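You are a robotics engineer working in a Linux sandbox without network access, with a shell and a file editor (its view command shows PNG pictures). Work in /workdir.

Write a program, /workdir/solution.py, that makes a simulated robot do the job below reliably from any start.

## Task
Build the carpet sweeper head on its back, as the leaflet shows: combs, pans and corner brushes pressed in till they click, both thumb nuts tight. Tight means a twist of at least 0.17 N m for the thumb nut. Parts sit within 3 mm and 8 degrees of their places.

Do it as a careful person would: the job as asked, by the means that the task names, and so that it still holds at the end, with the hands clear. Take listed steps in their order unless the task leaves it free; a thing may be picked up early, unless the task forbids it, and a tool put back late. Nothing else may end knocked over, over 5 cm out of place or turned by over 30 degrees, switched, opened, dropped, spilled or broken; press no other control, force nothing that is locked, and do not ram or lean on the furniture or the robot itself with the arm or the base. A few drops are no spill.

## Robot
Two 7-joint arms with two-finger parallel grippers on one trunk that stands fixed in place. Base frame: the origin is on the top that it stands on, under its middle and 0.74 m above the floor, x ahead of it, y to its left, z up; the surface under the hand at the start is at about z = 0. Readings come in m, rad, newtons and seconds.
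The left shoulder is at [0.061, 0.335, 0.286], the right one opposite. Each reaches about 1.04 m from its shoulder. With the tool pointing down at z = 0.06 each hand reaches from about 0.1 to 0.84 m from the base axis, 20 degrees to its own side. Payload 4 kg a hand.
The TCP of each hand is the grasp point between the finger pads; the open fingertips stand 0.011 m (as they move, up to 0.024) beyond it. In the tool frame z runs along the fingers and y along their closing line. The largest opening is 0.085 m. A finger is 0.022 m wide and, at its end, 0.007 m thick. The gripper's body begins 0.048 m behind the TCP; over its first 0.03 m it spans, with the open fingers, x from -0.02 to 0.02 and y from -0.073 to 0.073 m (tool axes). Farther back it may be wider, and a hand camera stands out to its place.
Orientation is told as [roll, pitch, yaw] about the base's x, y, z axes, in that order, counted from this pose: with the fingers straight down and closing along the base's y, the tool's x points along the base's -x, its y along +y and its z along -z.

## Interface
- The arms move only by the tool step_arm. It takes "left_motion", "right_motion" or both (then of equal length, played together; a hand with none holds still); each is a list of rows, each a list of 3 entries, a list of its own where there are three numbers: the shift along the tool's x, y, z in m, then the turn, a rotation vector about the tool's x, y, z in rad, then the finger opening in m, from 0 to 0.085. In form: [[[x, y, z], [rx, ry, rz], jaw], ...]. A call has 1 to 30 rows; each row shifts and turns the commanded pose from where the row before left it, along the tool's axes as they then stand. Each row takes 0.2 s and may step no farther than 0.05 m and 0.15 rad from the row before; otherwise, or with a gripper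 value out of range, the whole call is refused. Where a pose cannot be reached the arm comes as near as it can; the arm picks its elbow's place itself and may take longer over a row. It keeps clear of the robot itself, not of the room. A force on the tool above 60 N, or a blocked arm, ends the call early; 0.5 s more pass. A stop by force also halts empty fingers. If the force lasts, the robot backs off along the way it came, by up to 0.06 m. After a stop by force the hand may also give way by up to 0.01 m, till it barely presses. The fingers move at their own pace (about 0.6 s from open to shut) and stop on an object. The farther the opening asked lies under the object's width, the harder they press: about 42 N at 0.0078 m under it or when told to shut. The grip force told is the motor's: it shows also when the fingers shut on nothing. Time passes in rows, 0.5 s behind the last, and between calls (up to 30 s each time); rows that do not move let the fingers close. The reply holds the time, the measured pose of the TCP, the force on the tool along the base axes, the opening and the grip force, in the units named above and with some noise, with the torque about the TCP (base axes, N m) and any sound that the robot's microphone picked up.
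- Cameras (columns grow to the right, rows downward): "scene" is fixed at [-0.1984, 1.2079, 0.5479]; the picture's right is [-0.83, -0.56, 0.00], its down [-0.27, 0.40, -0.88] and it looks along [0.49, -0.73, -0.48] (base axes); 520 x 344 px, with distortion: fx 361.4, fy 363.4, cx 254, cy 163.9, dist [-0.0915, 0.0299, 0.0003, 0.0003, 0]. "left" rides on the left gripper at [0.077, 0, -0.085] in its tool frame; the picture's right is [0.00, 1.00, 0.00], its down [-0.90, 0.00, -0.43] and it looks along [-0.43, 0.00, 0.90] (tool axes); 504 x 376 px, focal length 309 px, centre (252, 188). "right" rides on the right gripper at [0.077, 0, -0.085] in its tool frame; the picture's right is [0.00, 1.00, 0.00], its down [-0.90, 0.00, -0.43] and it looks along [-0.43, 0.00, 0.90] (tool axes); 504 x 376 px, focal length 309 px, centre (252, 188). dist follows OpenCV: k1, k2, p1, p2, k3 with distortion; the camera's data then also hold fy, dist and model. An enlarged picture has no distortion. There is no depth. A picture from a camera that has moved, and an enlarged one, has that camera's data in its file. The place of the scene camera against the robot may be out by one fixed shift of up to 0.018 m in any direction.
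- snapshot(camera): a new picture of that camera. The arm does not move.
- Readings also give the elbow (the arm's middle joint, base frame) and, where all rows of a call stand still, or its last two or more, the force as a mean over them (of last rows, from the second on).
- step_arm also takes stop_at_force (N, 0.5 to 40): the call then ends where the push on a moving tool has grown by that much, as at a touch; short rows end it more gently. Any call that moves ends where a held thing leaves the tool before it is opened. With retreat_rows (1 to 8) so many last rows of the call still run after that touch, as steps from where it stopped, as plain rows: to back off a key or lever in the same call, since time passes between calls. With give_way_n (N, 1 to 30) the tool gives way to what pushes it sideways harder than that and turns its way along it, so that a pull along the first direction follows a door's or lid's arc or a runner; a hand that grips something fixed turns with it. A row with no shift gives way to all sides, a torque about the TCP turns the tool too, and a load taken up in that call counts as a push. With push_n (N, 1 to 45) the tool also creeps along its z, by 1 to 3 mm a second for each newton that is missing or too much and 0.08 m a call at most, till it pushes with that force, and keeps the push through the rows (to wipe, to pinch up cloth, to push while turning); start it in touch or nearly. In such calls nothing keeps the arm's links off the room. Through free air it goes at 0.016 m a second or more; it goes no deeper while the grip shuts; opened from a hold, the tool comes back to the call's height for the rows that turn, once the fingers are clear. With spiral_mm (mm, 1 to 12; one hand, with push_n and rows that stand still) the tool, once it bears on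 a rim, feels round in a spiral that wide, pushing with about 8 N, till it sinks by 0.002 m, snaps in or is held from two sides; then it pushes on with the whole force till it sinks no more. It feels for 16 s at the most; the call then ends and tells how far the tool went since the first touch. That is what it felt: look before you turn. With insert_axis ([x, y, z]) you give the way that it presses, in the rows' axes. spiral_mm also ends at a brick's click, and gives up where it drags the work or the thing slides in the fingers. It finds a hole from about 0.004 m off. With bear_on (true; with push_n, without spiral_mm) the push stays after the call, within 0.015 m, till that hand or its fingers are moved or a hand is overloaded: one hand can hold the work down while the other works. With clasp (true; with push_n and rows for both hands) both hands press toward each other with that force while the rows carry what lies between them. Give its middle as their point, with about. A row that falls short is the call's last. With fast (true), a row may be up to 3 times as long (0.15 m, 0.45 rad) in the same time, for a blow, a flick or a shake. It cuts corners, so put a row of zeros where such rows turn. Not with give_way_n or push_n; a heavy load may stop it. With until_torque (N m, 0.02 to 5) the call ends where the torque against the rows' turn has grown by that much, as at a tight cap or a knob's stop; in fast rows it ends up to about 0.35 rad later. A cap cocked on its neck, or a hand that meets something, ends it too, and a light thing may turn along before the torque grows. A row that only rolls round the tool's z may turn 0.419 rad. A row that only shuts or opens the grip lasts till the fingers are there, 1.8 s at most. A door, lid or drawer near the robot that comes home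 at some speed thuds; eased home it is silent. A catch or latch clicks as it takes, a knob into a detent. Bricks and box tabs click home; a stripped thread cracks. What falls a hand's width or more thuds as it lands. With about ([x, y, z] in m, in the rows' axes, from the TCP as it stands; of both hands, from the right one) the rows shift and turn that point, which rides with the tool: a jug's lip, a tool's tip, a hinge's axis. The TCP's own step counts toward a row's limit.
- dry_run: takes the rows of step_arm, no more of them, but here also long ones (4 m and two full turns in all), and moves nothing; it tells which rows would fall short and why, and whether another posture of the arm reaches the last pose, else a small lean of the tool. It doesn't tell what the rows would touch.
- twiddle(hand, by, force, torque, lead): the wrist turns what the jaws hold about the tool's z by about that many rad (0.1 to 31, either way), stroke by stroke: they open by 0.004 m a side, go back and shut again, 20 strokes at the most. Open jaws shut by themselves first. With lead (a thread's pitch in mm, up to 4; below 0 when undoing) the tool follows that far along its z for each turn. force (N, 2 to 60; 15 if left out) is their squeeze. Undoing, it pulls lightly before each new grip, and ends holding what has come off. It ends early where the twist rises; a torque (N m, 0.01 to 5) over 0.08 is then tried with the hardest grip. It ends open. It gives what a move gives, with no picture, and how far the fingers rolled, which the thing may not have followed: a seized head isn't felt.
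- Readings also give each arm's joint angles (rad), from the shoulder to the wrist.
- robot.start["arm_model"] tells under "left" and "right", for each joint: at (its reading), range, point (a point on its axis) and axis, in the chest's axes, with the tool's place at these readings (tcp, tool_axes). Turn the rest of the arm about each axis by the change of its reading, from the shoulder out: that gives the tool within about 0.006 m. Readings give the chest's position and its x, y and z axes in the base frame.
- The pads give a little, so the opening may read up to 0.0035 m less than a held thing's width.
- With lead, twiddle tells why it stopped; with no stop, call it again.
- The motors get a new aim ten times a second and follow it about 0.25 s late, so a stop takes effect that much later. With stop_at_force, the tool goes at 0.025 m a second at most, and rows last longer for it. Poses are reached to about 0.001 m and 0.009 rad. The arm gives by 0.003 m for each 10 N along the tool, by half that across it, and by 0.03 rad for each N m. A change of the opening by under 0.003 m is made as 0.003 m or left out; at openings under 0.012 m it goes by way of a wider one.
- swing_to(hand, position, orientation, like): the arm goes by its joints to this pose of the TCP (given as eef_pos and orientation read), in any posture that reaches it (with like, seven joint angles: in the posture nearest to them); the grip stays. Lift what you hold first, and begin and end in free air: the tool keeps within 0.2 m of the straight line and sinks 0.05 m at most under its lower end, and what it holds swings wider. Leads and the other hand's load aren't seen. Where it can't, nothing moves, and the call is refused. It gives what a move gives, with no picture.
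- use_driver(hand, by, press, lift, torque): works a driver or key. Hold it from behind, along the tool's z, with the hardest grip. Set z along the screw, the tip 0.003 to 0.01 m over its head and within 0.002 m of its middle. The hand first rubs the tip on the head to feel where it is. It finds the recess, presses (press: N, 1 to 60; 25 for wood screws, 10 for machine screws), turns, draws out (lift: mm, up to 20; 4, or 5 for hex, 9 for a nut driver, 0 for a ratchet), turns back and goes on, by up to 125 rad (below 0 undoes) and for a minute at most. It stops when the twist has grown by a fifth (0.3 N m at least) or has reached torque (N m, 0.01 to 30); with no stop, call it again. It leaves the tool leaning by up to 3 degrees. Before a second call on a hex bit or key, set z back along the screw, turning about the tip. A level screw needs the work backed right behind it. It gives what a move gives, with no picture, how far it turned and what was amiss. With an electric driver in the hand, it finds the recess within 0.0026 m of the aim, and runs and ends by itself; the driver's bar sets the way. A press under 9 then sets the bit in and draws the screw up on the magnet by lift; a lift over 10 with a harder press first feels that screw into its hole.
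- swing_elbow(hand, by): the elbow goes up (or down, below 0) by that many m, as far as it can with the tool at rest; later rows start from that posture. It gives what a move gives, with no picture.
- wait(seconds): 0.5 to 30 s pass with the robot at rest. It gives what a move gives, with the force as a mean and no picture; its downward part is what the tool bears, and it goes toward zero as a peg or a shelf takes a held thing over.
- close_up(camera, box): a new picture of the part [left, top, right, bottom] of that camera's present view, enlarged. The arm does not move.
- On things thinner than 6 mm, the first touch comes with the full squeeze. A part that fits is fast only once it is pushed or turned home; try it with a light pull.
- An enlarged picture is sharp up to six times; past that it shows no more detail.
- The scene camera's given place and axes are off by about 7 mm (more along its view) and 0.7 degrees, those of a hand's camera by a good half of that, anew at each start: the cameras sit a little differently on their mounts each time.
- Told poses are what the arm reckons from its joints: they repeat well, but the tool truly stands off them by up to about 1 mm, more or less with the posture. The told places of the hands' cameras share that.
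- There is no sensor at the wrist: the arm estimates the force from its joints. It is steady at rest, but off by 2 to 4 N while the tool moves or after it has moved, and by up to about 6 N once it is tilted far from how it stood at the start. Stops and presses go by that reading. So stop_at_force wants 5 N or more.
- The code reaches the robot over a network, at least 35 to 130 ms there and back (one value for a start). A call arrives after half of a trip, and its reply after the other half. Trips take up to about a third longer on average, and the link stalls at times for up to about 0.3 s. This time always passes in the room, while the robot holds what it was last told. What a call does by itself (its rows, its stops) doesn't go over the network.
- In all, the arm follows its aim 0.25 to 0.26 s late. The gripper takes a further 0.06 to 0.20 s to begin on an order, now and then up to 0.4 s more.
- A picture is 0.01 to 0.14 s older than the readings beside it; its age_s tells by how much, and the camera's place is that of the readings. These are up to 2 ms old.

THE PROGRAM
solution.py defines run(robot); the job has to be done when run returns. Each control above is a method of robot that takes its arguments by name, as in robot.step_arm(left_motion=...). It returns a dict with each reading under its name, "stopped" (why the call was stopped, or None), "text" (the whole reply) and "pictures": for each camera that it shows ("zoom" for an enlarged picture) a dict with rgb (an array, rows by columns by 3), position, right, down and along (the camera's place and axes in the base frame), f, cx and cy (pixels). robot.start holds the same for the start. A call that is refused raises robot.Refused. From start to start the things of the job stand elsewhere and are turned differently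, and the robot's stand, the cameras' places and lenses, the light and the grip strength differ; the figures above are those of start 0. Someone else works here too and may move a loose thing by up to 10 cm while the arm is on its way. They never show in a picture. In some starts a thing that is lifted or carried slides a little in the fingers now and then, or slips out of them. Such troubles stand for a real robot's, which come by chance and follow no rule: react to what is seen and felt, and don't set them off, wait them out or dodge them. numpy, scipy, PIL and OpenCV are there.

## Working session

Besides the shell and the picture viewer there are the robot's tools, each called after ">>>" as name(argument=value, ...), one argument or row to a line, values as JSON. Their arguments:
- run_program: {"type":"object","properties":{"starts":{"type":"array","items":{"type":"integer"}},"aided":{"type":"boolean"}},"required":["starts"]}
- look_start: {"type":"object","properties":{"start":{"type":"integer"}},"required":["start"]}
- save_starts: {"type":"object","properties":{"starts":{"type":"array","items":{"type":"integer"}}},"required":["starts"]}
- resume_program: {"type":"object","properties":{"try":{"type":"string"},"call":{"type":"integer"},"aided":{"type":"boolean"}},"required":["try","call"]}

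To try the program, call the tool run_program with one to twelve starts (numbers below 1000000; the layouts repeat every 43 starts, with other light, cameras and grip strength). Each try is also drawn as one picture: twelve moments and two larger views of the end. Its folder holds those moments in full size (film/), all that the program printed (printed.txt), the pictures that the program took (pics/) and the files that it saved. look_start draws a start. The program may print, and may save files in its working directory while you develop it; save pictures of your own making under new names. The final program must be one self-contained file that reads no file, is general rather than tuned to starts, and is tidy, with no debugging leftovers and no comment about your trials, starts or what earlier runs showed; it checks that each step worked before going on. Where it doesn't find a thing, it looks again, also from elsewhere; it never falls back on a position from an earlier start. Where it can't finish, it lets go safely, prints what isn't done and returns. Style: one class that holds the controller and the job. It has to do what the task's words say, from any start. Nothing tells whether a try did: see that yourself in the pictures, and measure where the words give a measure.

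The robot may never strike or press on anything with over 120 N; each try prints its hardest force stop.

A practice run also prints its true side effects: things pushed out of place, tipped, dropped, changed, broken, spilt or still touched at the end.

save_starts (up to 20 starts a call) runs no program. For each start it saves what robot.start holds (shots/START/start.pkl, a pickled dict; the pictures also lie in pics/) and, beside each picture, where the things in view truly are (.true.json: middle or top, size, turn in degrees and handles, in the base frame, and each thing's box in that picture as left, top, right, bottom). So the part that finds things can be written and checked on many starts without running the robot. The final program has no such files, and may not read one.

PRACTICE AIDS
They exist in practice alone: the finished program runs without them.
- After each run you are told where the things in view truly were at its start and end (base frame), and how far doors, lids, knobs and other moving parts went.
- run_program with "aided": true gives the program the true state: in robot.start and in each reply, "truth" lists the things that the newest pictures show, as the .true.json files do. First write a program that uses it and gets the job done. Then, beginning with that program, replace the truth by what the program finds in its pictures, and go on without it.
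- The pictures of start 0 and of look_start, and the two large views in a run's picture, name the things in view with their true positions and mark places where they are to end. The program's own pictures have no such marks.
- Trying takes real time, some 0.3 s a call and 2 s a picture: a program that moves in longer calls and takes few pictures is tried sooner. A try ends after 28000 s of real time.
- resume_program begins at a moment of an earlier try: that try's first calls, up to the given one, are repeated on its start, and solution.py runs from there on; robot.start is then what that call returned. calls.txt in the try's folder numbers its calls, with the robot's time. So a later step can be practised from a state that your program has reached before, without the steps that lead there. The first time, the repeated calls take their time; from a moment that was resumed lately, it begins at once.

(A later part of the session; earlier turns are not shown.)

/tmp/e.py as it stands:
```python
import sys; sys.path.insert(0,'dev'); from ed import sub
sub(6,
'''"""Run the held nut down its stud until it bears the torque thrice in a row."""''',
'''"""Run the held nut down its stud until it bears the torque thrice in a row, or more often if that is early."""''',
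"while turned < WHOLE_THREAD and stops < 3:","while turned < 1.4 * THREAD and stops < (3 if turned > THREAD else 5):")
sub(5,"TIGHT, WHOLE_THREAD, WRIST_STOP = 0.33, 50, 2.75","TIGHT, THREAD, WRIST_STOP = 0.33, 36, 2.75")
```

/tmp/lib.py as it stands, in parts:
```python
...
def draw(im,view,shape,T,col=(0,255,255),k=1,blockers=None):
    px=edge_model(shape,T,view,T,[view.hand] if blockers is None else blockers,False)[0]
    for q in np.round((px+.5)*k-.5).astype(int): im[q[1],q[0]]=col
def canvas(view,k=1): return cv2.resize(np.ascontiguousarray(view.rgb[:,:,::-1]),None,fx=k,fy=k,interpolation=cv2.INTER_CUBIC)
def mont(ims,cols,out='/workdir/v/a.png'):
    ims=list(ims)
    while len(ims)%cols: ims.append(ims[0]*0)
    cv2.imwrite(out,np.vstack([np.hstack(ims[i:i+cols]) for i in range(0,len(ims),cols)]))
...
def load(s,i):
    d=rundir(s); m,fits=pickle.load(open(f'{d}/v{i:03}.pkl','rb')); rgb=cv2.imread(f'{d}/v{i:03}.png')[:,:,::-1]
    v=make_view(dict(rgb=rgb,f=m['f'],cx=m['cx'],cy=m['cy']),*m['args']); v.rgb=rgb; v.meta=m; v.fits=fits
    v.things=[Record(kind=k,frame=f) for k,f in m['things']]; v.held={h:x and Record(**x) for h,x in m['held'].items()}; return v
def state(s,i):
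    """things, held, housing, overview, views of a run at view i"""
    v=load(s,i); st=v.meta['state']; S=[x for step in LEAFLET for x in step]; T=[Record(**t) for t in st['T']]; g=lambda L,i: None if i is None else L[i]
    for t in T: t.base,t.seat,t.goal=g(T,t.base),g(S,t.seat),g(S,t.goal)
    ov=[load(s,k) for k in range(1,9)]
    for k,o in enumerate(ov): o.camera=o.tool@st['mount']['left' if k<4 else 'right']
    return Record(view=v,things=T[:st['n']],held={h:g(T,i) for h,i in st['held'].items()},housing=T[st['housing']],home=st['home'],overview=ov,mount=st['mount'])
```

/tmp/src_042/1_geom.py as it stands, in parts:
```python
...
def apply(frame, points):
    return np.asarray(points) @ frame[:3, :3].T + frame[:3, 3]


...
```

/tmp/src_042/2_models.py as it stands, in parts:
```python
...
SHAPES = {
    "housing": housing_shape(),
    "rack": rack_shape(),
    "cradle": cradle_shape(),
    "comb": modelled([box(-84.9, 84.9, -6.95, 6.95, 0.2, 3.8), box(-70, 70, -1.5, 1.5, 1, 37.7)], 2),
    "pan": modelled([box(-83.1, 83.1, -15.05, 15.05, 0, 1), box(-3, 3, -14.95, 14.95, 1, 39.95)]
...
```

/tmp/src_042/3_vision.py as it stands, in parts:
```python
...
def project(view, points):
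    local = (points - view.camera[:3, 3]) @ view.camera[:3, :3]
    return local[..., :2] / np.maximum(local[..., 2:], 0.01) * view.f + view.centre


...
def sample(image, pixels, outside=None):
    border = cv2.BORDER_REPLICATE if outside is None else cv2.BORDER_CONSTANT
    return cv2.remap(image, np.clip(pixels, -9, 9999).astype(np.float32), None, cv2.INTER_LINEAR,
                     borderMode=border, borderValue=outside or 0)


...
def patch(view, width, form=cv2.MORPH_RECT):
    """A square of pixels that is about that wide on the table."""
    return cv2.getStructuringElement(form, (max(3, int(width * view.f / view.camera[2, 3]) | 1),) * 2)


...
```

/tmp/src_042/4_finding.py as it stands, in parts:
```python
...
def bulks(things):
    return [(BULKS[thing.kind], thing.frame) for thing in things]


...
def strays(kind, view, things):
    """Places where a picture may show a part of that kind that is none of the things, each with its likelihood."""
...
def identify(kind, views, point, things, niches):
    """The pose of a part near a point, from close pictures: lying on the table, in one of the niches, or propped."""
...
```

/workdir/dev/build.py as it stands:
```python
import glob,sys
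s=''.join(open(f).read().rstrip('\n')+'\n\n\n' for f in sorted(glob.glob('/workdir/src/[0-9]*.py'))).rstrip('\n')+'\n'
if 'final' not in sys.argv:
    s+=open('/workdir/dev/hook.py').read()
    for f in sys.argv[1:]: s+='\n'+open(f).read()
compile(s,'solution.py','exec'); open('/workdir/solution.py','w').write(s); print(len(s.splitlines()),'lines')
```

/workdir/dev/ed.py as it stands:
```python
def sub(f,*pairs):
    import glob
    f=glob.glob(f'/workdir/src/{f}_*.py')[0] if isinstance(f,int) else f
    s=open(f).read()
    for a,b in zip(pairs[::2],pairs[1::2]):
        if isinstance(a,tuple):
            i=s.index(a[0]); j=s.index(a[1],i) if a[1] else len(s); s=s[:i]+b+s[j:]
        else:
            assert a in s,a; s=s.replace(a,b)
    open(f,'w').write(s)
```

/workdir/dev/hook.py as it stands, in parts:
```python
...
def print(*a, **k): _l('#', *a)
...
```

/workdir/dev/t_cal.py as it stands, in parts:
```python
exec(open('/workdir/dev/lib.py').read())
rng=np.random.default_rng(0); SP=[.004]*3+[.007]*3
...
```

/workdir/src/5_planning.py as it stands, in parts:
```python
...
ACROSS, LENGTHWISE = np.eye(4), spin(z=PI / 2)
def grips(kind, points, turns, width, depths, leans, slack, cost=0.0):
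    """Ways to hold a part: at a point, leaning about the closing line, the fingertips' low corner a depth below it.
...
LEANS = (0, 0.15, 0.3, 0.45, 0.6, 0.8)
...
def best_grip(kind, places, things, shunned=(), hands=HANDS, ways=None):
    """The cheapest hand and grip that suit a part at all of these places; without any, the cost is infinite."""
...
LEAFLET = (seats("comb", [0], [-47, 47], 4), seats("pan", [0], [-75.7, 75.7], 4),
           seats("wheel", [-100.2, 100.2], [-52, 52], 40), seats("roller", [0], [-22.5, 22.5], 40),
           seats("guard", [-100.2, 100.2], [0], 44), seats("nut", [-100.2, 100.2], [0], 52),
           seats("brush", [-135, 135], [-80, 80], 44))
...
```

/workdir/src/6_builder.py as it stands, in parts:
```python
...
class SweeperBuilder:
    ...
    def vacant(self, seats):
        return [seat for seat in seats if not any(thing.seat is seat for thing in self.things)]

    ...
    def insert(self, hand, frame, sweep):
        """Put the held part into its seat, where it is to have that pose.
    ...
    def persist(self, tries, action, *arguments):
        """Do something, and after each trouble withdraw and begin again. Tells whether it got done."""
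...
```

View /workdir/v/a.png

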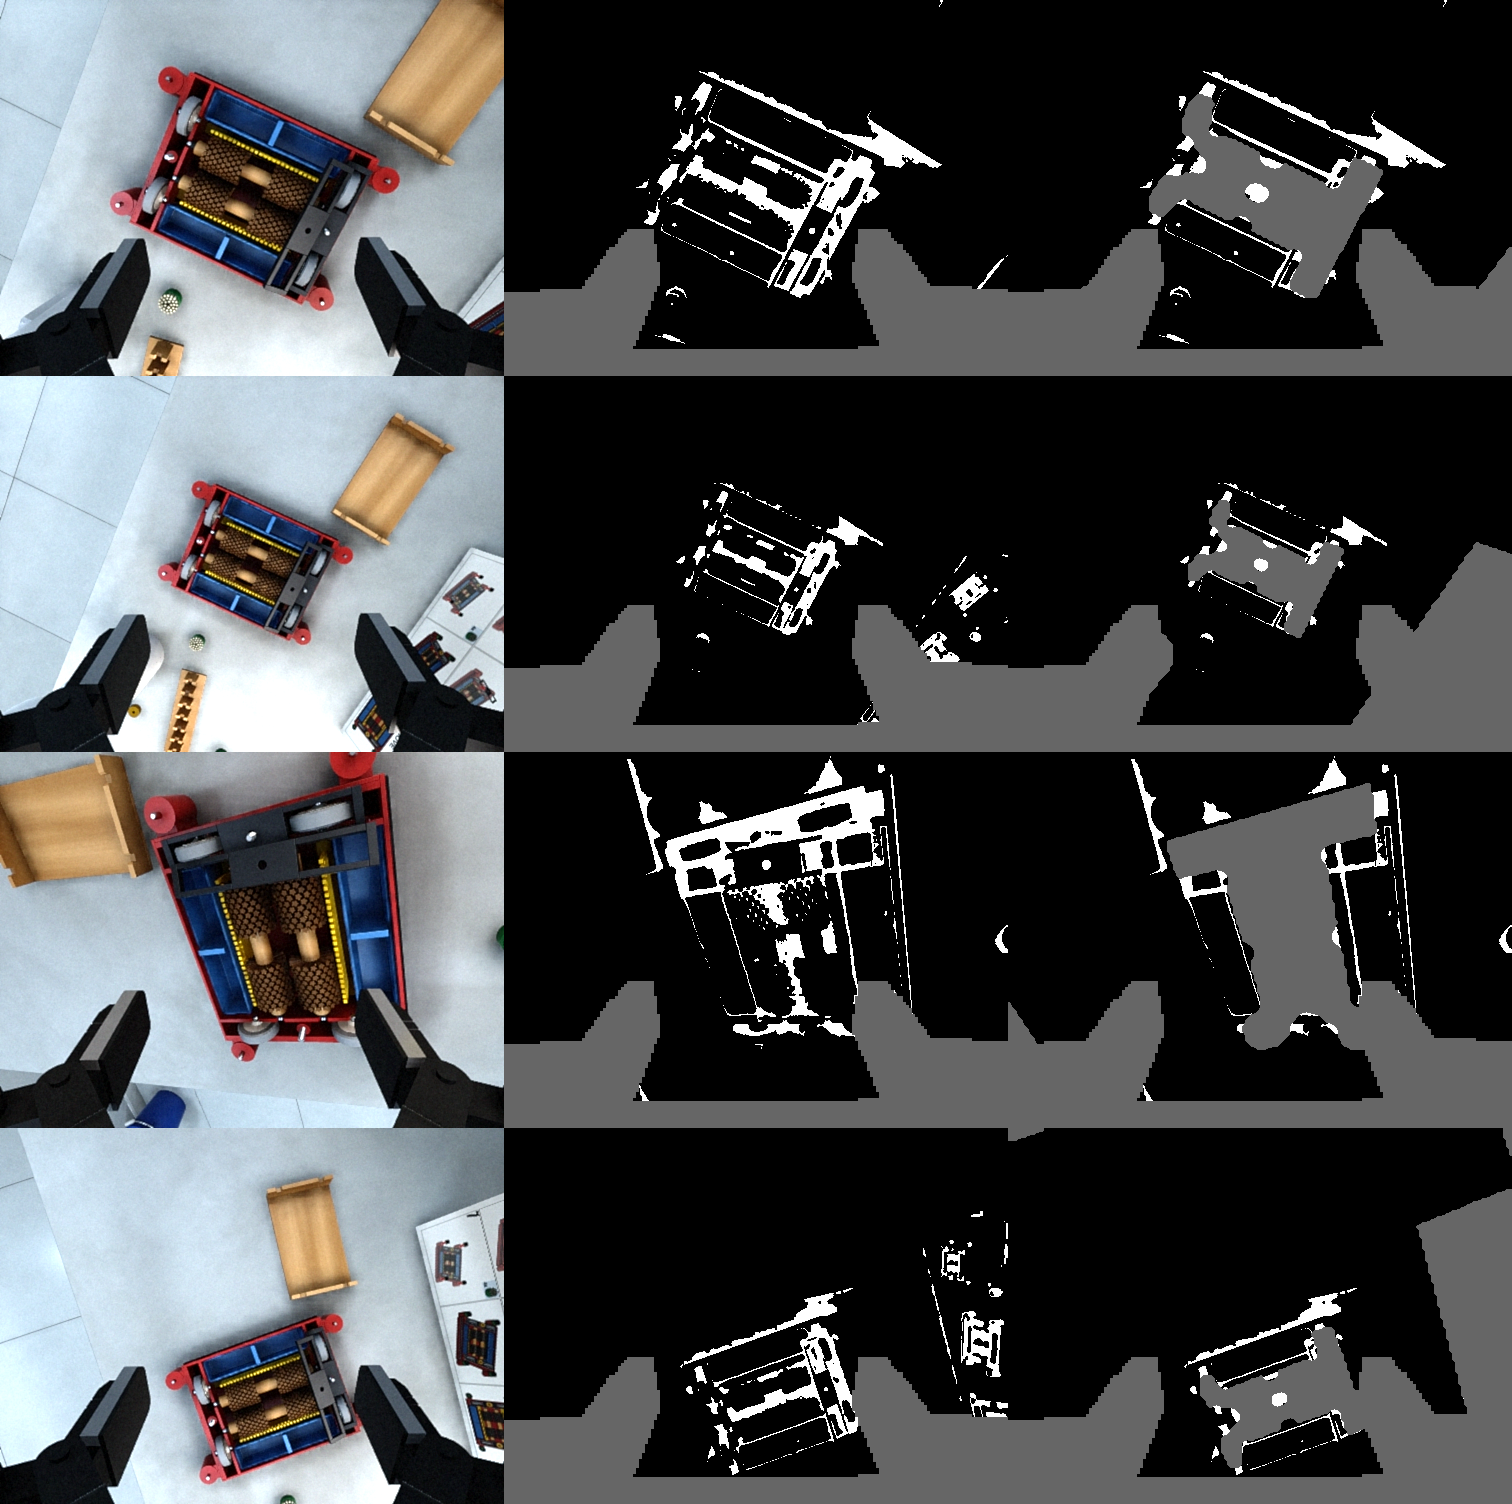

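```bash
cd /workdir; for r in 96 106 118 119 120; do echo $r $(grep -E "view .*confirm" runs/043_start$r/log.txt | awk '{print $3}' | tr '\n' ' '); done; cat > /tmp/m.py <<'E'
exec(open('/workdir/dev/lib.py').read())
ims=[]
def hsv(view):
    image = view.image
    light = image.max(2)
    plain = (light - image.min(2) < 0.3 * light) & (light > 0.7 * np.percentile(light, 70))
    grey = np.median(image[plain], axis=0) if plain.sum() > 500 else np.full(3, 140.0)
    tint = (image / grey).astype(np.float32)
    return cv2.split(cv2.cvtColor(tint, cv2.COLOR_RGB2HSV))
for a in sys.argv[1:]:
    r,i=a.split(':'); v=load('043_start'+r,int(i)); h,s,val=hsv(v)
    g=lambda m: cv2.cvtColor(np.uint8(np.clip(np.nan_to_num(m,nan=.4),0,1)*255),cv2.COLOR_GRAY2BGR)
    around = cv2.morphologyEx(cv2.blur(np.where(s>.45,np.maximum(val,.8),val), (3, 3)), cv2.MORPH_CLOSE, patch(v, 0.045))
    m=(val<.55*around)&(s<.4)
    ims+=[np.uint8(np.clip(canvas(v)*1.8,0,255)),g(s),g(m*1.)]
    for k,f,q,px in v.fits:
        if k=='guard':
            p=project(v,apply(f,np.array([(x,y,.0078) for x in (-.008,.008) for y in (-.02,-.01,.01,.02)])))[None]
            print(a,[np.round(np.median(sample(c,p)),2) for c in (h,s,val)])
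mont(ims,3)
E
OMP_NUM_THREADS=1 python3 /tmp/m.py 120:93 120:97 120:100 120:94
```

```text
96
106 34 40 46 52 58 64 70 76 99 134
118 51 57 63 69 75 81 87 93 122 147
119 37 43 49 57 63 69 75 81 104 128
120 57 63 69 75 81 87 93
120:93 [np.float32(216.02), np.float32(0.21), np.float32(0.38)]
120:94 [np.float32(217.18), np.float32(0.24), np.float32(0.31)]
120:94 [np.float32(217.18), np.float32(0.24), np.float32(0.31)]
```

View /workdir/v/a.png

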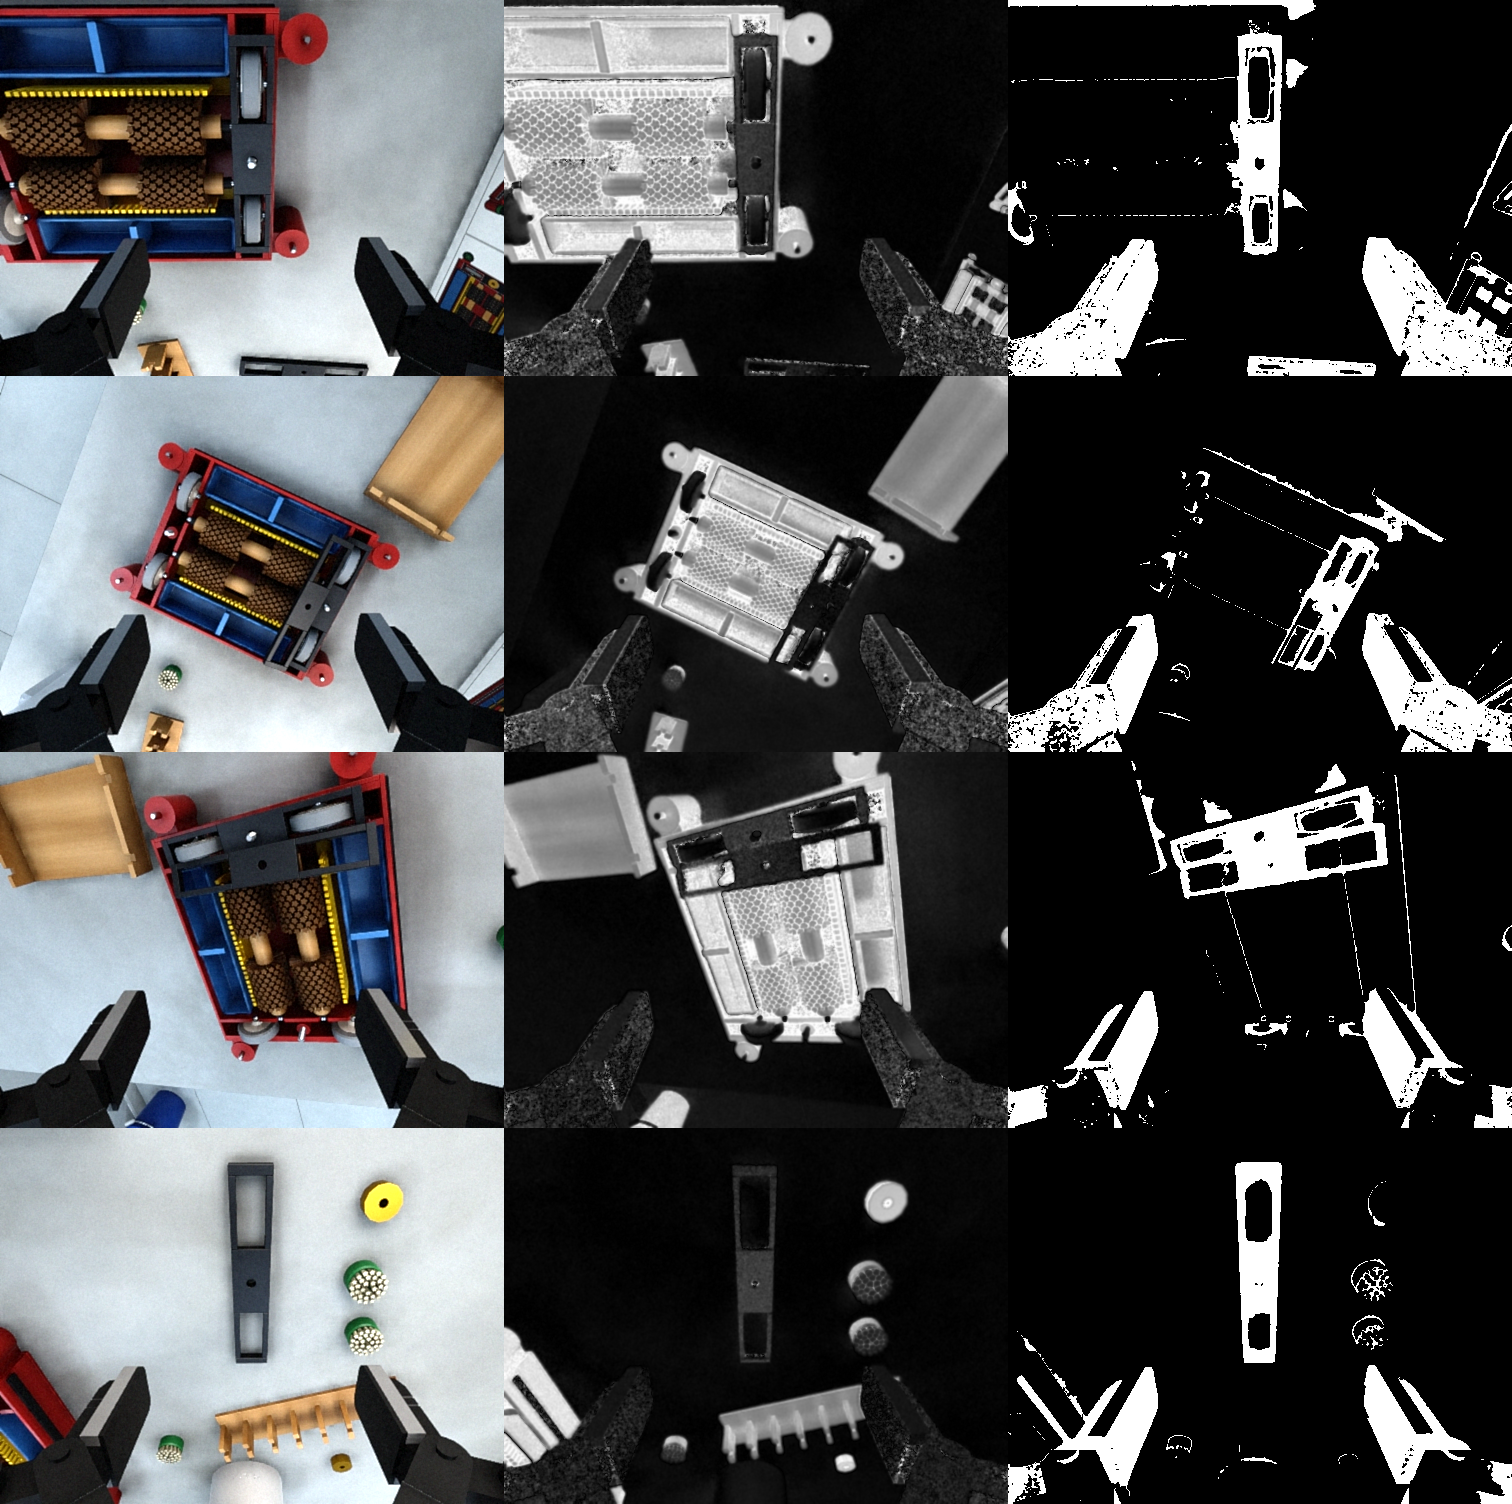

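```bash
cd /workdir; cat > /tmp/m2.py <<'E'
exec(open('/tmp/m.py').read().split('for a in sys')[0])
for r in (106,118,119,120):
    out=[]
    for fn in sorted(glob.glob(f'runs/043_start{r}/v*.pkl'))[:160]:
        m,fits=pickle.load(open(fn,'rb'))
        g=[x for x in fits if x[0]=='guard' and x[2]>.6]
        if not g: continue
        v=load(f'043_start{r}',int(fn[-7:-4])); h,s,val=hsv(v)
        p=project(v,apply(g[0][1],np.array([(x,y,.0078) for x in (-.008,.008) for y in (-.02,-.01,.01,.02)])))[None]
        out.append((round(float(np.median(sample(s,p))),2),round(float(np.median(sample(val,p))),2)))
    print(r,out)
E
OMP_NUM_THREADS=1 python3 /tmp/m2.py; cat dev/t_survey.py; cat dev/resume.py; cat dev/restore.py;  OMP_NUM_THREADS=1 python3 dev/t_survey.py guard 043
```

```text
106 [(0.08, 0.28), (0.09, 0.21), (0.08, 0.12), (0.09, 0.35), (0.09, 0.32), (0.09, 0.26), (0.09, 0.13), (0.13, 0.21)]
118 [(0.14, 0.29), (0.18, 0.28), (0.2, 0.21), (0.13, 0.27), (0.15, 0.28), (0.16, 0.24), (0.21, 0.18), (0.13, 0.21)]
119 [(0.1, 0.3), (0.12, 0.26), (0.13, 0.19), (0.08, 0.38), (0.11, 0.32), (0.11, 0.32), (0.09, 0.28), (0.09, 0.27)]
120 [(0.19, 0.35), (0.22, 0.29), (0.25, 0.17), (0.21, 0.38), (0.24, 0.31), (0.25, 0.29), (0.27, 0.19)]
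exec(open('/workdir/dev/lib.py').read())
NAME={'housing':'sweeper housing','comb':'brush comb','pan':'dust pan','guard':'wheel guard','nut':'thumb nut','brush':'corner brush'}
kind=sys.argv[1]
for d in sorted(sum([glob.glob(f'/workdir/runs/{r}_*') for r in sys.argv[2:]],[])):
    run=os.path.basename(d)
    try: S=state(run,9)
    except Exception as e: continue
    T=np.array(list({tuple(t['centre']) for v in S.overview for t in v.meta['truth'] or [] if t['name']==NAME[kind]})).reshape(-1,3)
    F=sightings(kind,S.overview,TILTS[kind] if kind=='comb' else [0],[t for t in S.things if t.kind!=kind],S.home,.75)
    print(run,len(T),' '.join(f"{f.quality:.2f}/{norm(T[:,:2]-apply(f.frame,(BULKS[kind].low+BULKS[kind].high)/2)[:2],axis=1).min()*1e3 if len(T) else -1:.0f}" for f in F[:7]),flush=True)
"""resume.py RUN VIEW [script.py] : build solution.py that restores the builder's state of that view and runs _exp(b) (or goes on with the job)."""
import sys,pickle,base64,subprocess,glob,cv2
sys.path.insert(0,'/workdir/dev'); from lib import rundir
d=rundir(sys.argv[1]); i=int(sys.argv[2]); L=lambda k:pickle.load(open(f'{d}/v{k:03}.pkl','rb'))[0]
m=L(i); st=m['state']; st['overview']=[]
for k in range(1,9):
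    o=L(k); st['overview'].append((cv2.imencode('.jpg',cv2.imread(f'{d}/v{k:03}.png')[:,:,::-1],[1,90])[1].tobytes(),(o['args'][0],st['mount']['left' if k<5 else 'right'],o['args'][2]),o['f'],o['cx'],o['cy']))
open('/tmp/_res.py','w').write(f"import base64\n_S=_pk.loads(base64.b64decode({base64.b64encode(pickle.dumps(st))!r}))\n"+open('/workdir/dev/restore.py').read()+(open(sys.argv[3]).read() if len(sys.argv)>3 else ''))
subprocess.run(['python3','/workdir/dev/build.py','/tmp/_res.py']); print('try',d,'call',m['call'])
def _dev(b):
    S=[s for step in LEAFLET for s in step]; T=[Record(**t) for t in _S['T']]; g=lambda L,i: None if i is None else L[i]
    for t in T: t.base,t.seat,t.goal=g(T,t.base),g(S,t.seat),g(S,t.goal)
    b.things=T[:_S['n']]; b.held={h:g(T,i) for h,i in _S['held'].items()}; b.jaw=_S['jaw']; b.mount=_S['mount']; b.home=_S['home']; b.housing=T[_S['housing']]
    for png,a,f,cx,cy in _S['overview']:
        b.overview.append(_mv(dict(rgb=cv2.imdecode(np.frombuffer(png,'u1'),1),f=f,cx=cx,cy=cy),*a))
    b.call('wait',seconds=0.5)
    if '_exp' in globals(): _exp(b)
    else: b.survey=lambda:None; b.run()
043_start106 2 0.90/1 0.89/1
043_start118 2 0.89/1 0.89/1
043_start119 2 0.93/1 0.87/2
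043_start120 2 0.91/1 0.85/2
043_start96 2 0.84/2 0.81/2
```

```bash
cd /workdir; python3 - <<'E'
import sys; sys.path.insert(0,'dev')
from ed import sub
sub(3,'''        around = cv2.morphologyEx(cv2.blur(value, (3, 3)), cv2.MORPH_CLOSE, patch(view, 0.045))
''','''        around, around_lit = (cv2.morphologyEx(cv2.blur(shade, (3, 3)), cv2.MORPH_CLOSE, patch(view, 0.045))
                              for shade in (value, np.where(strength > 0.5, np.maximum(value, 0.8), value)))
''','''(value < 0.62 * around) & (strength * value < 0.13),''','''(value < 0.62 * around_lit) & (strength < 0.45),''')
sub(4,'''"guard": ("wheel", "roller")}''','''"guard": ("wheel",)}''')
E
export OMP_NUM_THREADS=1; python3 dev/t_survey.py guard 043 & python3 dev/t_survey.py brush 043; wait; cat > /tmp/m3.py <<'E'
exec(open('/workdir/dev/lib.py').read())
for i in (98,105,112,119):
    s=state('043_start120',i); th=[t for t in s.things if not t.lost]
    print(i,[(np.round(x.frame[:3,3]*1e3),round(x.quality,2)) for x in strays('guard',s.view,th)])
E
python3 /tmp/m3.py; grep "EXAM" runs/043_start120/log.txt | head -30
```

```text
043_start106 2 0.92/1 0.73/228 0.69/107 0.51/5
043_start106 2 0.91/1 0.88/1
043_start118 2 0.89/1 0.89/1
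043_start118 1 0.80/2 0.74/287 0.66/527 0.61/255
043_start119 2 0.90/1 0.87/2
043_start119 2 0.83/117 0.81/280 0.80/4
043_start120 2 0.91/1 0.86/2
043_start120 2 0.87/53 0.87/1 0.85/246 0.82/1
043_start96 2 0.83/2 0.81/1
043_start96 3 0.83/64 0.79/2 0.77/5 0.60/3
98 [(array([260., 714.,  25.]), np.float64(0.37)), (array([258., 595.,  25.]), np.float64(0.77)), (array([154., 427.,  25.]), np.float64(0.29)), (array([ 54., 657.,  25.]), np.float64(0.62)), (array([ 81., 702.,  25.]), np.float64(0.52))]
105 [(array([230., 711.,  25.]), np.float64(0.53)), (array([257., 626.,  25.]), np.float64(0.72)), (array([256., 528.,  25.]), np.float64(0.03)), (array([ 54., 544.,  25.]), np.float64(0.23))]
112 [(array([318., 717.,  25.]), np.float64(0.44)), (array([316., 554.,  25.]), np.float64(0.35)), (array([240., 526.,  25.]), np.float64(0.47)), (array([320., 652.,  25.]), np.float64(0.51)), (array([571., 304.,  25.]), np.float64(0.16)), (array([232., 568.,  25.]), np.float64(0.6))]
119 [(array([252., 589.,  25.]), np.float64(0.55)), (array([253., 489.,  25.]), np.float64(0.72)), (array([345., 214.,  25.]), np.float64(0.41)), (array([294., 207.,  25.]), np.float64(0.36)), (array([572., 290.,  25.]), np.float64(0.2)), (array([125., 636.,  25.]), np.float64(0.0)), (array([155., 407.,  25.]), np.float64(0.06)), (array([ 53., 641.,  25.]), np.float64(0.32))]
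#    EXAM comb views 26 [343. 439.  25.] -> [342. 436.   4.] q0.99
#    EXAM guard views 99 [183. 637.  25.] -> [187. 642.   4.] q-0.07
#    EXAM guard views 102 [ 81. 576.  25.] -> [ 85. 600.  51.] q0.26
#    EXAM guard views 106 [261. 544.  25.] -> [226. 558.   4.] q-0.10
#    EXAM guard views 109 [183. 595.  25.] -> [173. 627.  48.] q-0.56
#    EXAM guard views 113 [315. 656.  25.] -> [281. 663.   4.] q-0.14
#    EXAM guard views 116 [246. 517.  25.] -> [248. 556.   4.] q-0.24
#    EXAM guard views 120 [ 78. 623.  25.] -> [ 81. 597.  40.] q-0.25
#    EXAM guard views 124 [250. 714.  25.] -> [241. 705.   4.] q0.11
#    EXAM guard views 127 [ 385. 1071.   25.] -> [ 373. 1076.   15.] q0.27
#    EXAM guard views 140 [ 82. 577.  25.] -> [ 80. 600.  41.] q-0.14
#    EXAM guard views 143 [185. 637.  25.] -> [189. 641.   4.] q-0.10
#    EXAM guard views 147 [136. 703.  25.] -> [182. 700.  16.] q0.17
#    EXAM guard views 150 [258. 657.  25.] -> [296. 671.   4.] q-0.19
#    EXAM guard views 154 [247. 515.  25.] -> [250. 551.   4.] q-0.07
#    EXAM guard views 157 [316. 656.  25.] -> [286. 673.   4.] q-0.22
#    EXAM guard views 161 [180. 607.  25.] -> [184. 620.   4.] q0.07
#    EXAM guard views 164 [257. 547.  25.] -> [224. 558.   4.] q-0.08
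#    EXAM guard views 168 [250. 712.  25.] -> [245. 683.   4.] q-0.11
#    EXAM guard views 171 [341. 926.  25.] -> [366. 909.   4.] q-0.11
#    EXAM guard views 178 [573. 283.  25.] -> [580. 285. 114.] q0.25
#    EXAM guard views 187 [ 81. 576.  25.] -> [ 80. 598.  38.] q-0.20
#    EXAM guard views 190 [182. 637.  25.] -> [202. 631.   4.] q-0.07
#    EXAM guard views 194 [129. 703.  25.] -> [180. 686.   4.] q-0.01
#    EXAM guard views 197 [258. 656.  25.] -> [234. 646.   4.] q-0.63
#    EXAM guard views 201 [240. 549.  25.] -> [218. 557.   4.] q-0.18
#    EXAM guard views 204 [245. 516.  25.] -> [223. 554.   4.] q0.03
#    EXAM guard views 208 [181. 608.  25.] -> [158. 627.   4.] q-0.03
#    EXAM guard views 211 [100. 609.  25.] -> [141. 616.   4.] q-0.02
#    EXAM guard views 215 [ 384. 1071.   25.] -> [ 383. 1076.   13.] q0.19
```

```bash
cd /workdir; export OMP_NUM_THREADS=1; cat > /tmp/m4.py <<'E'
exec(open('/workdir/dev/lib.py').read())
ims=[]
for ids in ((99,100,101),(106,107,108),(113,114,115),(150,151,152)):
    s=state('043_start120',ids[-1]); th=[t for t in s.things if not t.lost]; V=[load('043_start120',i) for i in ids]
    o=identify('guard',V,np.array([.258,.595,.025]),th,[]); mid=apply(o.frame,(0,0,.004))
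    tr=[(t['centre'],t.get('tilt')) for v in V for t in v.meta['truth'] or [] if t['name']=='wheel guard']
    print(ids,round(o.quality,2),o.propped,mid*1e3,o.frame[2,:3],tr[:2])
    for v in V:
        im=np.uint8(np.clip(canvas(v)*1.7,0,255)); draw(im,v,SHAPES['guard'],o.frame,blockers=[v.hand]+bulks(th)); ims.append(im)
    b=best_grip('guard',[o.frame],th); print('  grip',b.cost, getattr(b,'hand',0), getattr(b,'grip',Record(cost=0)).cost)
mont(ims,3)
E
python3 /tmp/m4.py
```

```text
(99, 100, 101) 0.4 True [262.51 595.41  63.63] [-0.12  0.    0.99] [([0.261, 0.596, 0.061], 161), ([0.284, 0.602, 0.048], 0)]
  grip 0.302670677719038 left 0.0
(106, 107, 108) 0.77 True [261.54 595.75  60.9 ] [0.29 0.   0.96] [([0.261, 0.596, 0.061], 161), ([0.284, 0.602, 0.048], 0)]
  grip inf 0 0
(113, 114, 115) 0.59 True [260.93 595.4   60.48] [-0.33  0.    0.95] [([0.261, 0.596, 0.061], 161), ([0.284, 0.602, 0.048], 0)]
  grip inf 0 0
(150, 151, 152) -0.09 False [274.5  595.51   3.8 ] [0. 0. 1.] [([0.261, 0.596, 0.061], 161), ([0.284, 0.602, 0.048], 0)]
  grip inf 0 0
```

View /workdir/v/a.png

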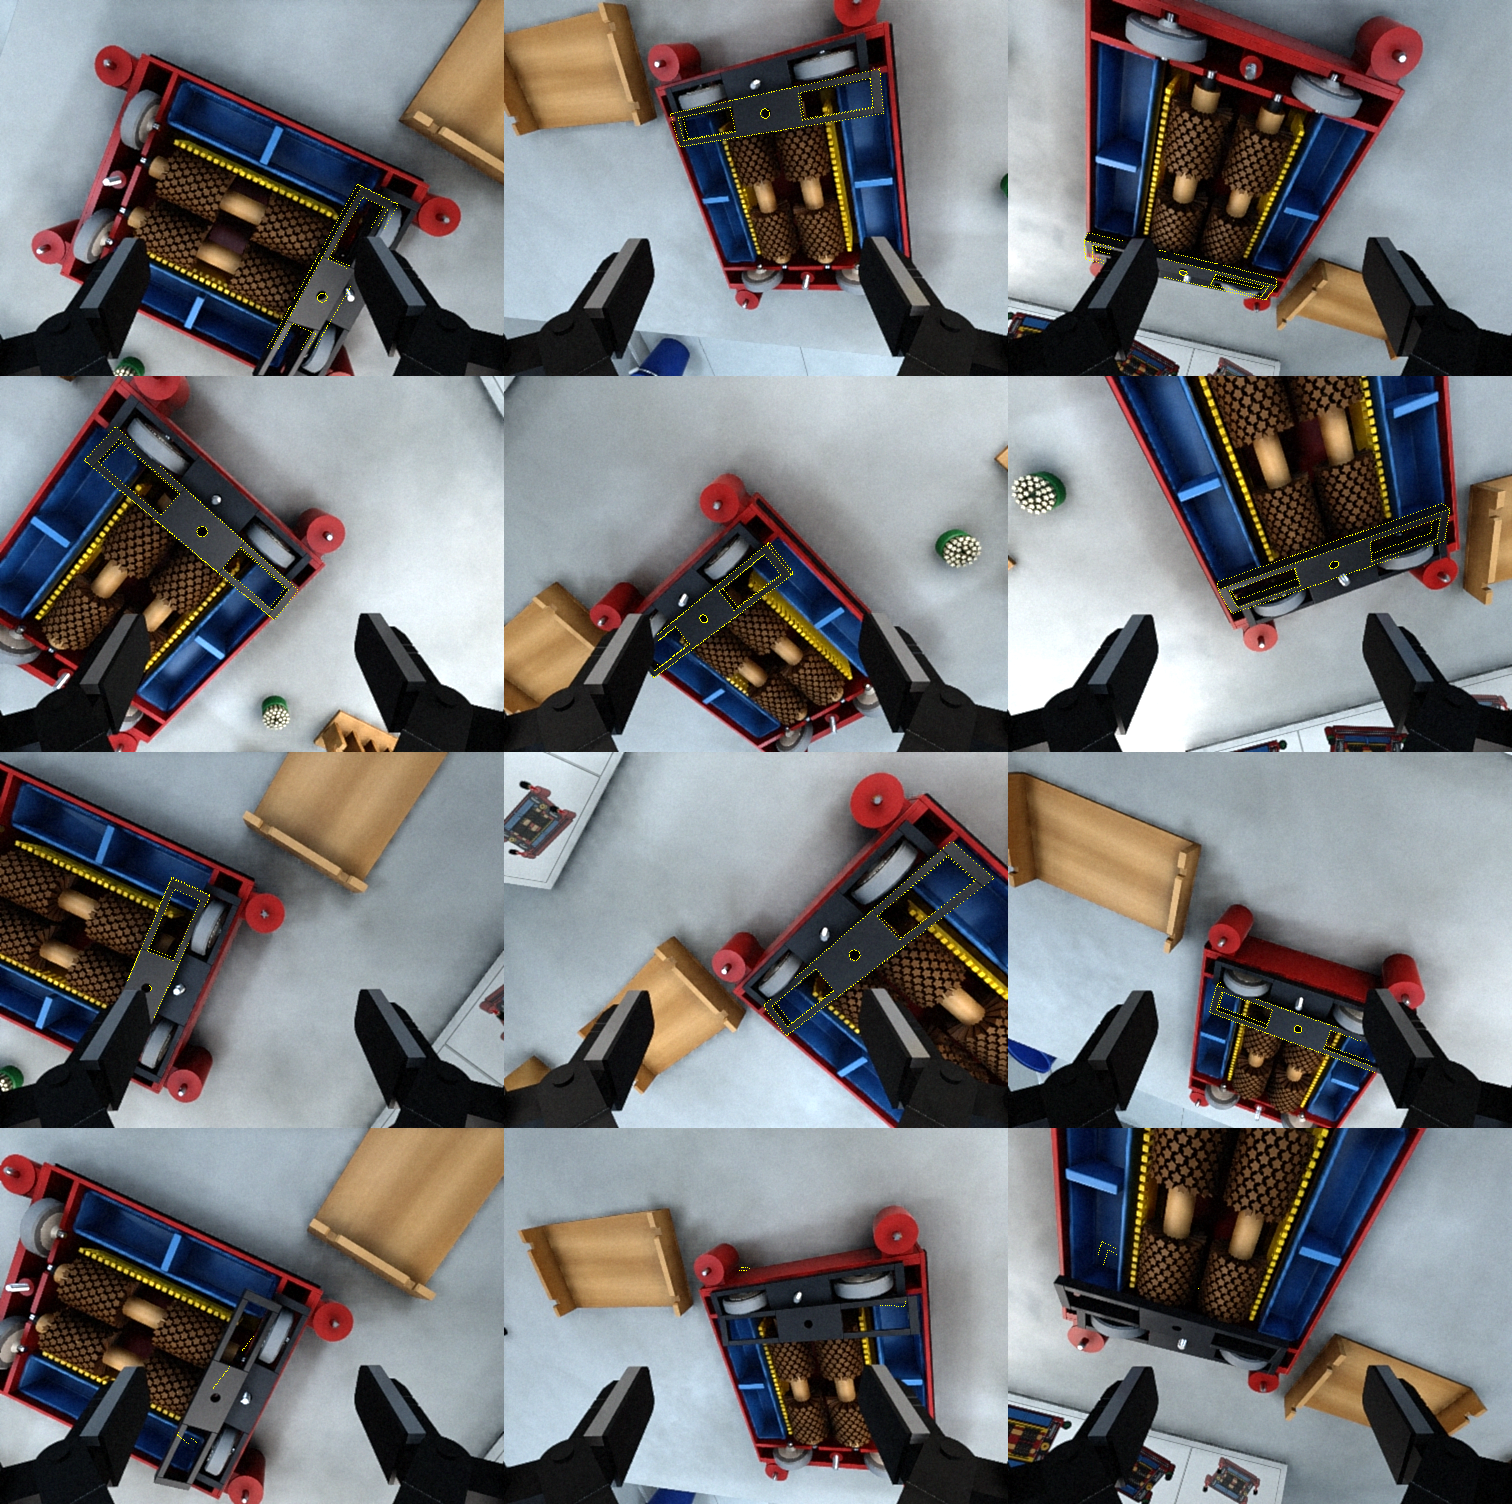

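```bash
cd /workdir; export OMP_NUM_THREADS=1; python3 - <<'E'
import sys; sys.path.insert(0,'dev')
from ed import sub
sub(5,'''    + grips("guard", [(0, y, 4) for y in (-55, 55)], [turn''','''    + grips("guard", product((-12.1, 12.1), (-45, 45), [4]), [LENGTHWISE], 4.7, [2], LEANS[::2], 4, cost=3)
    + grips("guard", [(0, y, 4) for y in (-55, 55)], [turn''')
E
python3 /tmp/m4.py; cat dev/build.py; python3 dev/resume.py 043_start120 97 dev/x_log.py
```

```text
(99, 100, 101) 0.4 True [262.51 595.41  63.63] [-0.12  0.    0.99] [([0.261, 0.596, 0.061], 161), ([0.284, 0.602, 0.048], 0)]
  grip 0.302670677719038 left 0.0
(106, 107, 108) 0.77 True [261.54 595.75  60.9 ] [0.29 0.   0.96] [([0.261, 0.596, 0.061], 161), ([0.284, 0.602, 0.048], 0)]
  grip 3.667486968007119 left 3.46598390530146
(113, 114, 115) 0.59 True [260.93 595.4   60.48] [-0.33  0.    0.95] [([0.261, 0.596, 0.061], 161), ([0.284, 0.602, 0.048], 0)]
  grip 3.728583687657419 left 3.46598390530146
(150, 151, 152) -0.09 False [274.5  595.51   3.8 ] [0. 0. 1.] [([0.261, 0.596, 0.061], 161), ([0.284, 0.602, 0.048], 0)]
  grip inf 0 0
import glob,sys
s=''.join(open(f).read().rstrip('\n')+'\n\n\n' for f in sorted(glob.glob('/workdir/src/[0-9]*.py'))).rstrip('\n')+'\n'
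if 'final' not in sys.argv:
    s+=open('/workdir/dev/hook.py').read()
    for f in sys.argv[1:]: s+='\n'+open(f).read()
compile(s,'solution.py','exec'); open('/workdir/solution.py','w').write(s); print(len(s.splitlines()),'lines')
2236 lines
try /workdir/runs/043_start120 call 561
```

```bash
cd /workdir; cat dev/x_log.py > /tmp/e.py; cat >> /tmp/e.py <<'E'
def _exp(b):
    while b.vacant(LEAFLET[4]):
        if not b.persist(6,b.fill_a_seat,LEAFLET[4]): print('GIVEUP'); break
E
python3 dev/resume.py 043_start120 97 /tmp/e.py; cat runs/043_start120/calls.txt | sed -n 556,563p | cut -c1-150
```

```text
2239 lines
try /workdir/runs/043_start120 call 561
556 858.3 s step_arm
557 859.5 s step_arm
558 861.9 s step_arm
559 862.1 s dry_run
560 866.1 s step_arm
561 866.1 s snapshot
562 868.2 s dry_run
563 870.5 s step_arm
```

>>> resume_program(
  try="/workdir/runs/043_start120",
  call=561,
  aided=true,
)

```text
start 120: the program ran to its end; ended at 962 s after 65 calls; force stops 0; side effects: none; picture: runs/044_start120/film.png
truly, at the start (base frame, m): sweeper housing middle [0.183, 0.604, 0.03], turned 1.0 degrees; brush roller middle [0.297, 0.831, 0.028], turned -95.0 degrees; wheel guard middle [0.357, 0.296, 0.004], turned -95.0 degrees; brush roller middle [0.368, 0.824, 0.028], turned -95.0 degrees; wheel guard middle [0.541, 0.078, 0.004], turned -49.0 degrees; sweeper wheel middle [0.176, 0.328, 0.03], turned -78.0 degrees; sweeper wheel middle [0.187, 0.277, 0.03], turned -78.0 degrees; sweeper wheel middle [0.198, 0.226, 0.03], turned -78.0 degrees; sweeper wheel middle [0.208, 0.175, 0.03], turned -78.0 degrees; brush comb middle [0.408, 0.541, 0.005], turned -117.0 degrees; dust pan middle [0.131, 0.84, 0.02], turned -98.0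 degrees; brush comb middle [0.353, 0.401, 0.005], turned -176.0 degrees; dust pan middle [0.492, 0.944, 0.02], turned -119.0 degrees; thumb nut middle [0.408, 0.204, 0.005], turned -97.0 degrees; corner brush middle [0.35, 0.209, 0.01], turned 108.0 degrees; corner brush middle [0.153, 0.408, 0.01], turned 91.0 degrees
truly, at the end (base frame, m): sweeper housing middle [0.184, 0.6, 0.03], turned 1.0 degrees; brush roller middle [0.184, 0.578, 0.04], turned -179.0 degrees; wheel guard middle [0.084, 0.598, 0.048], turned -179.0 degrees; brush roller middle [0.183, 0.623, 0.04], turned -179.0 degrees; wheel guard middle [0.284, 0.602, 0.048], turned 1.0 degrees; sweeper wheel middle [0.085, 0.546, 0.04], turned 1.0 degrees; sweeper wheel middle [0.283, 0.655, 0.04], turned 1.0 degrees; sweeper wheel middle [0.285, 0.55, 0.04], turned 1.0 degrees; sweeper wheel middle [0.083, 0.65, 0.04], turned 1.0 degrees; brush comb middle [0.183, 0.647, 0.023], turned -179.0 degrees; dust pan middle [0.182, 0.676, 0.024], turned -179.0 degrees; brush comb middle [0.185, 0.553, 0.023], turned 1.0 degrees; dust pan middle [0.185, 0.525, 0.024], turned 1.0 degrees; thumb nut middle [0.408, 0.204, 0.005], turned -97.0 degrees; corner brush middle [0.35, 0.209, 0.01], turned 108.0 degrees; corner brush middle [0.153, 0.408, 0.01], turned 91.0 degrees
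# FOUND guard v2-5 prop zrow [0.33 0.   0.95] ([0.0, -1.0, -0.0], 0.061, 161)
 real 94
```

```bash
cd /workdir; grep -h "^#" runs/044_start120/log.txt; for r in 96 106 118 119 120; do echo == $r; grep -E "^# (Trouble|FOUND)" runs/043_start$r/log.txt | uniq -c | head -20; done; cat dev/slim.sh; df -h /workdir | tail -1
```

```text
#    EXAM guard views 3 [258. 597.  25.] -> [261. 595.  61.] q0.71
# FOUND guard v2-5 prop zrow [0.33 0.   0.95] ([0.0, -1.0, -0.0], 0.061, 161)
#    lower guard True [0.3 0.3 0.3]
== 96
      1 # Trouble: the housing is not where it just was.
      1 # Trouble: the pan does not go into its seat.
      1 # Trouble: the housing is not in its place.
      1 # FOUND housing v53-54 table zrow [0. 0. 1.] ([1.0, -2.0, 0.0], 0.03, 0)
      4 # Trouble: the left hand was stopped on its way.
      1 # Trouble: the housing is not in its place.
      1 # FOUND housing v64-65 table zrow [0. 0. 1.] ([2.0, -2.0, 0.0], 0.03, 0)
      1 # Trouble: the housing is not in its place.
      1 # FOUND housing v67-68 table zrow [0. 0. 1.] ([2.0, -2.0, 0.0], 0.03, 0)
      1 # Trouble: the housing is not in its place.
      1 # FOUND housing v70-72 table zrow [0. 0. 1.] ([2.0, -1.0, 1.0], 0.03, 0)
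      2 # Trouble: the left hand was stopped on its way.
      1 # Trouble: the housing is not in its place.
      1 # FOUND housing v78-80 table zrow [-0. -0.  1.] ([2.0, -1.0, 1.0], 0.03, 0)
== 106
      1 # Trouble: the nut is not in its place.
      1 # FOUND nut v103-106 table zrow [0. 0. 1.] ([-1.0, -1.0, 0.0], 0.005, 0)
== 118
      1 # Trouble: the comb does not go into its seat.
      1 # Trouble: the right hand has no clear way.
== 119
      1 # FOUND brush v130-136 table zrow [0. 0. 1.] None
== 120
      1 # Trouble: the comb slipped out of the left hand.
      1 # FOUND comb v25-28 table zrow [ 0.    0.99 -0.16] ([-0.0, -1.0, -1.0], 0.005, 99)
      1 # Trouble: the guard slipped out of the left hand.
      9 # Trouble: the guard was not found.
#!/bin/bash
rm -rf /workdir/runs/*/pics; du -sh /workdir/runs
/dev/vda        252G  2.6G   79G   4% /
```

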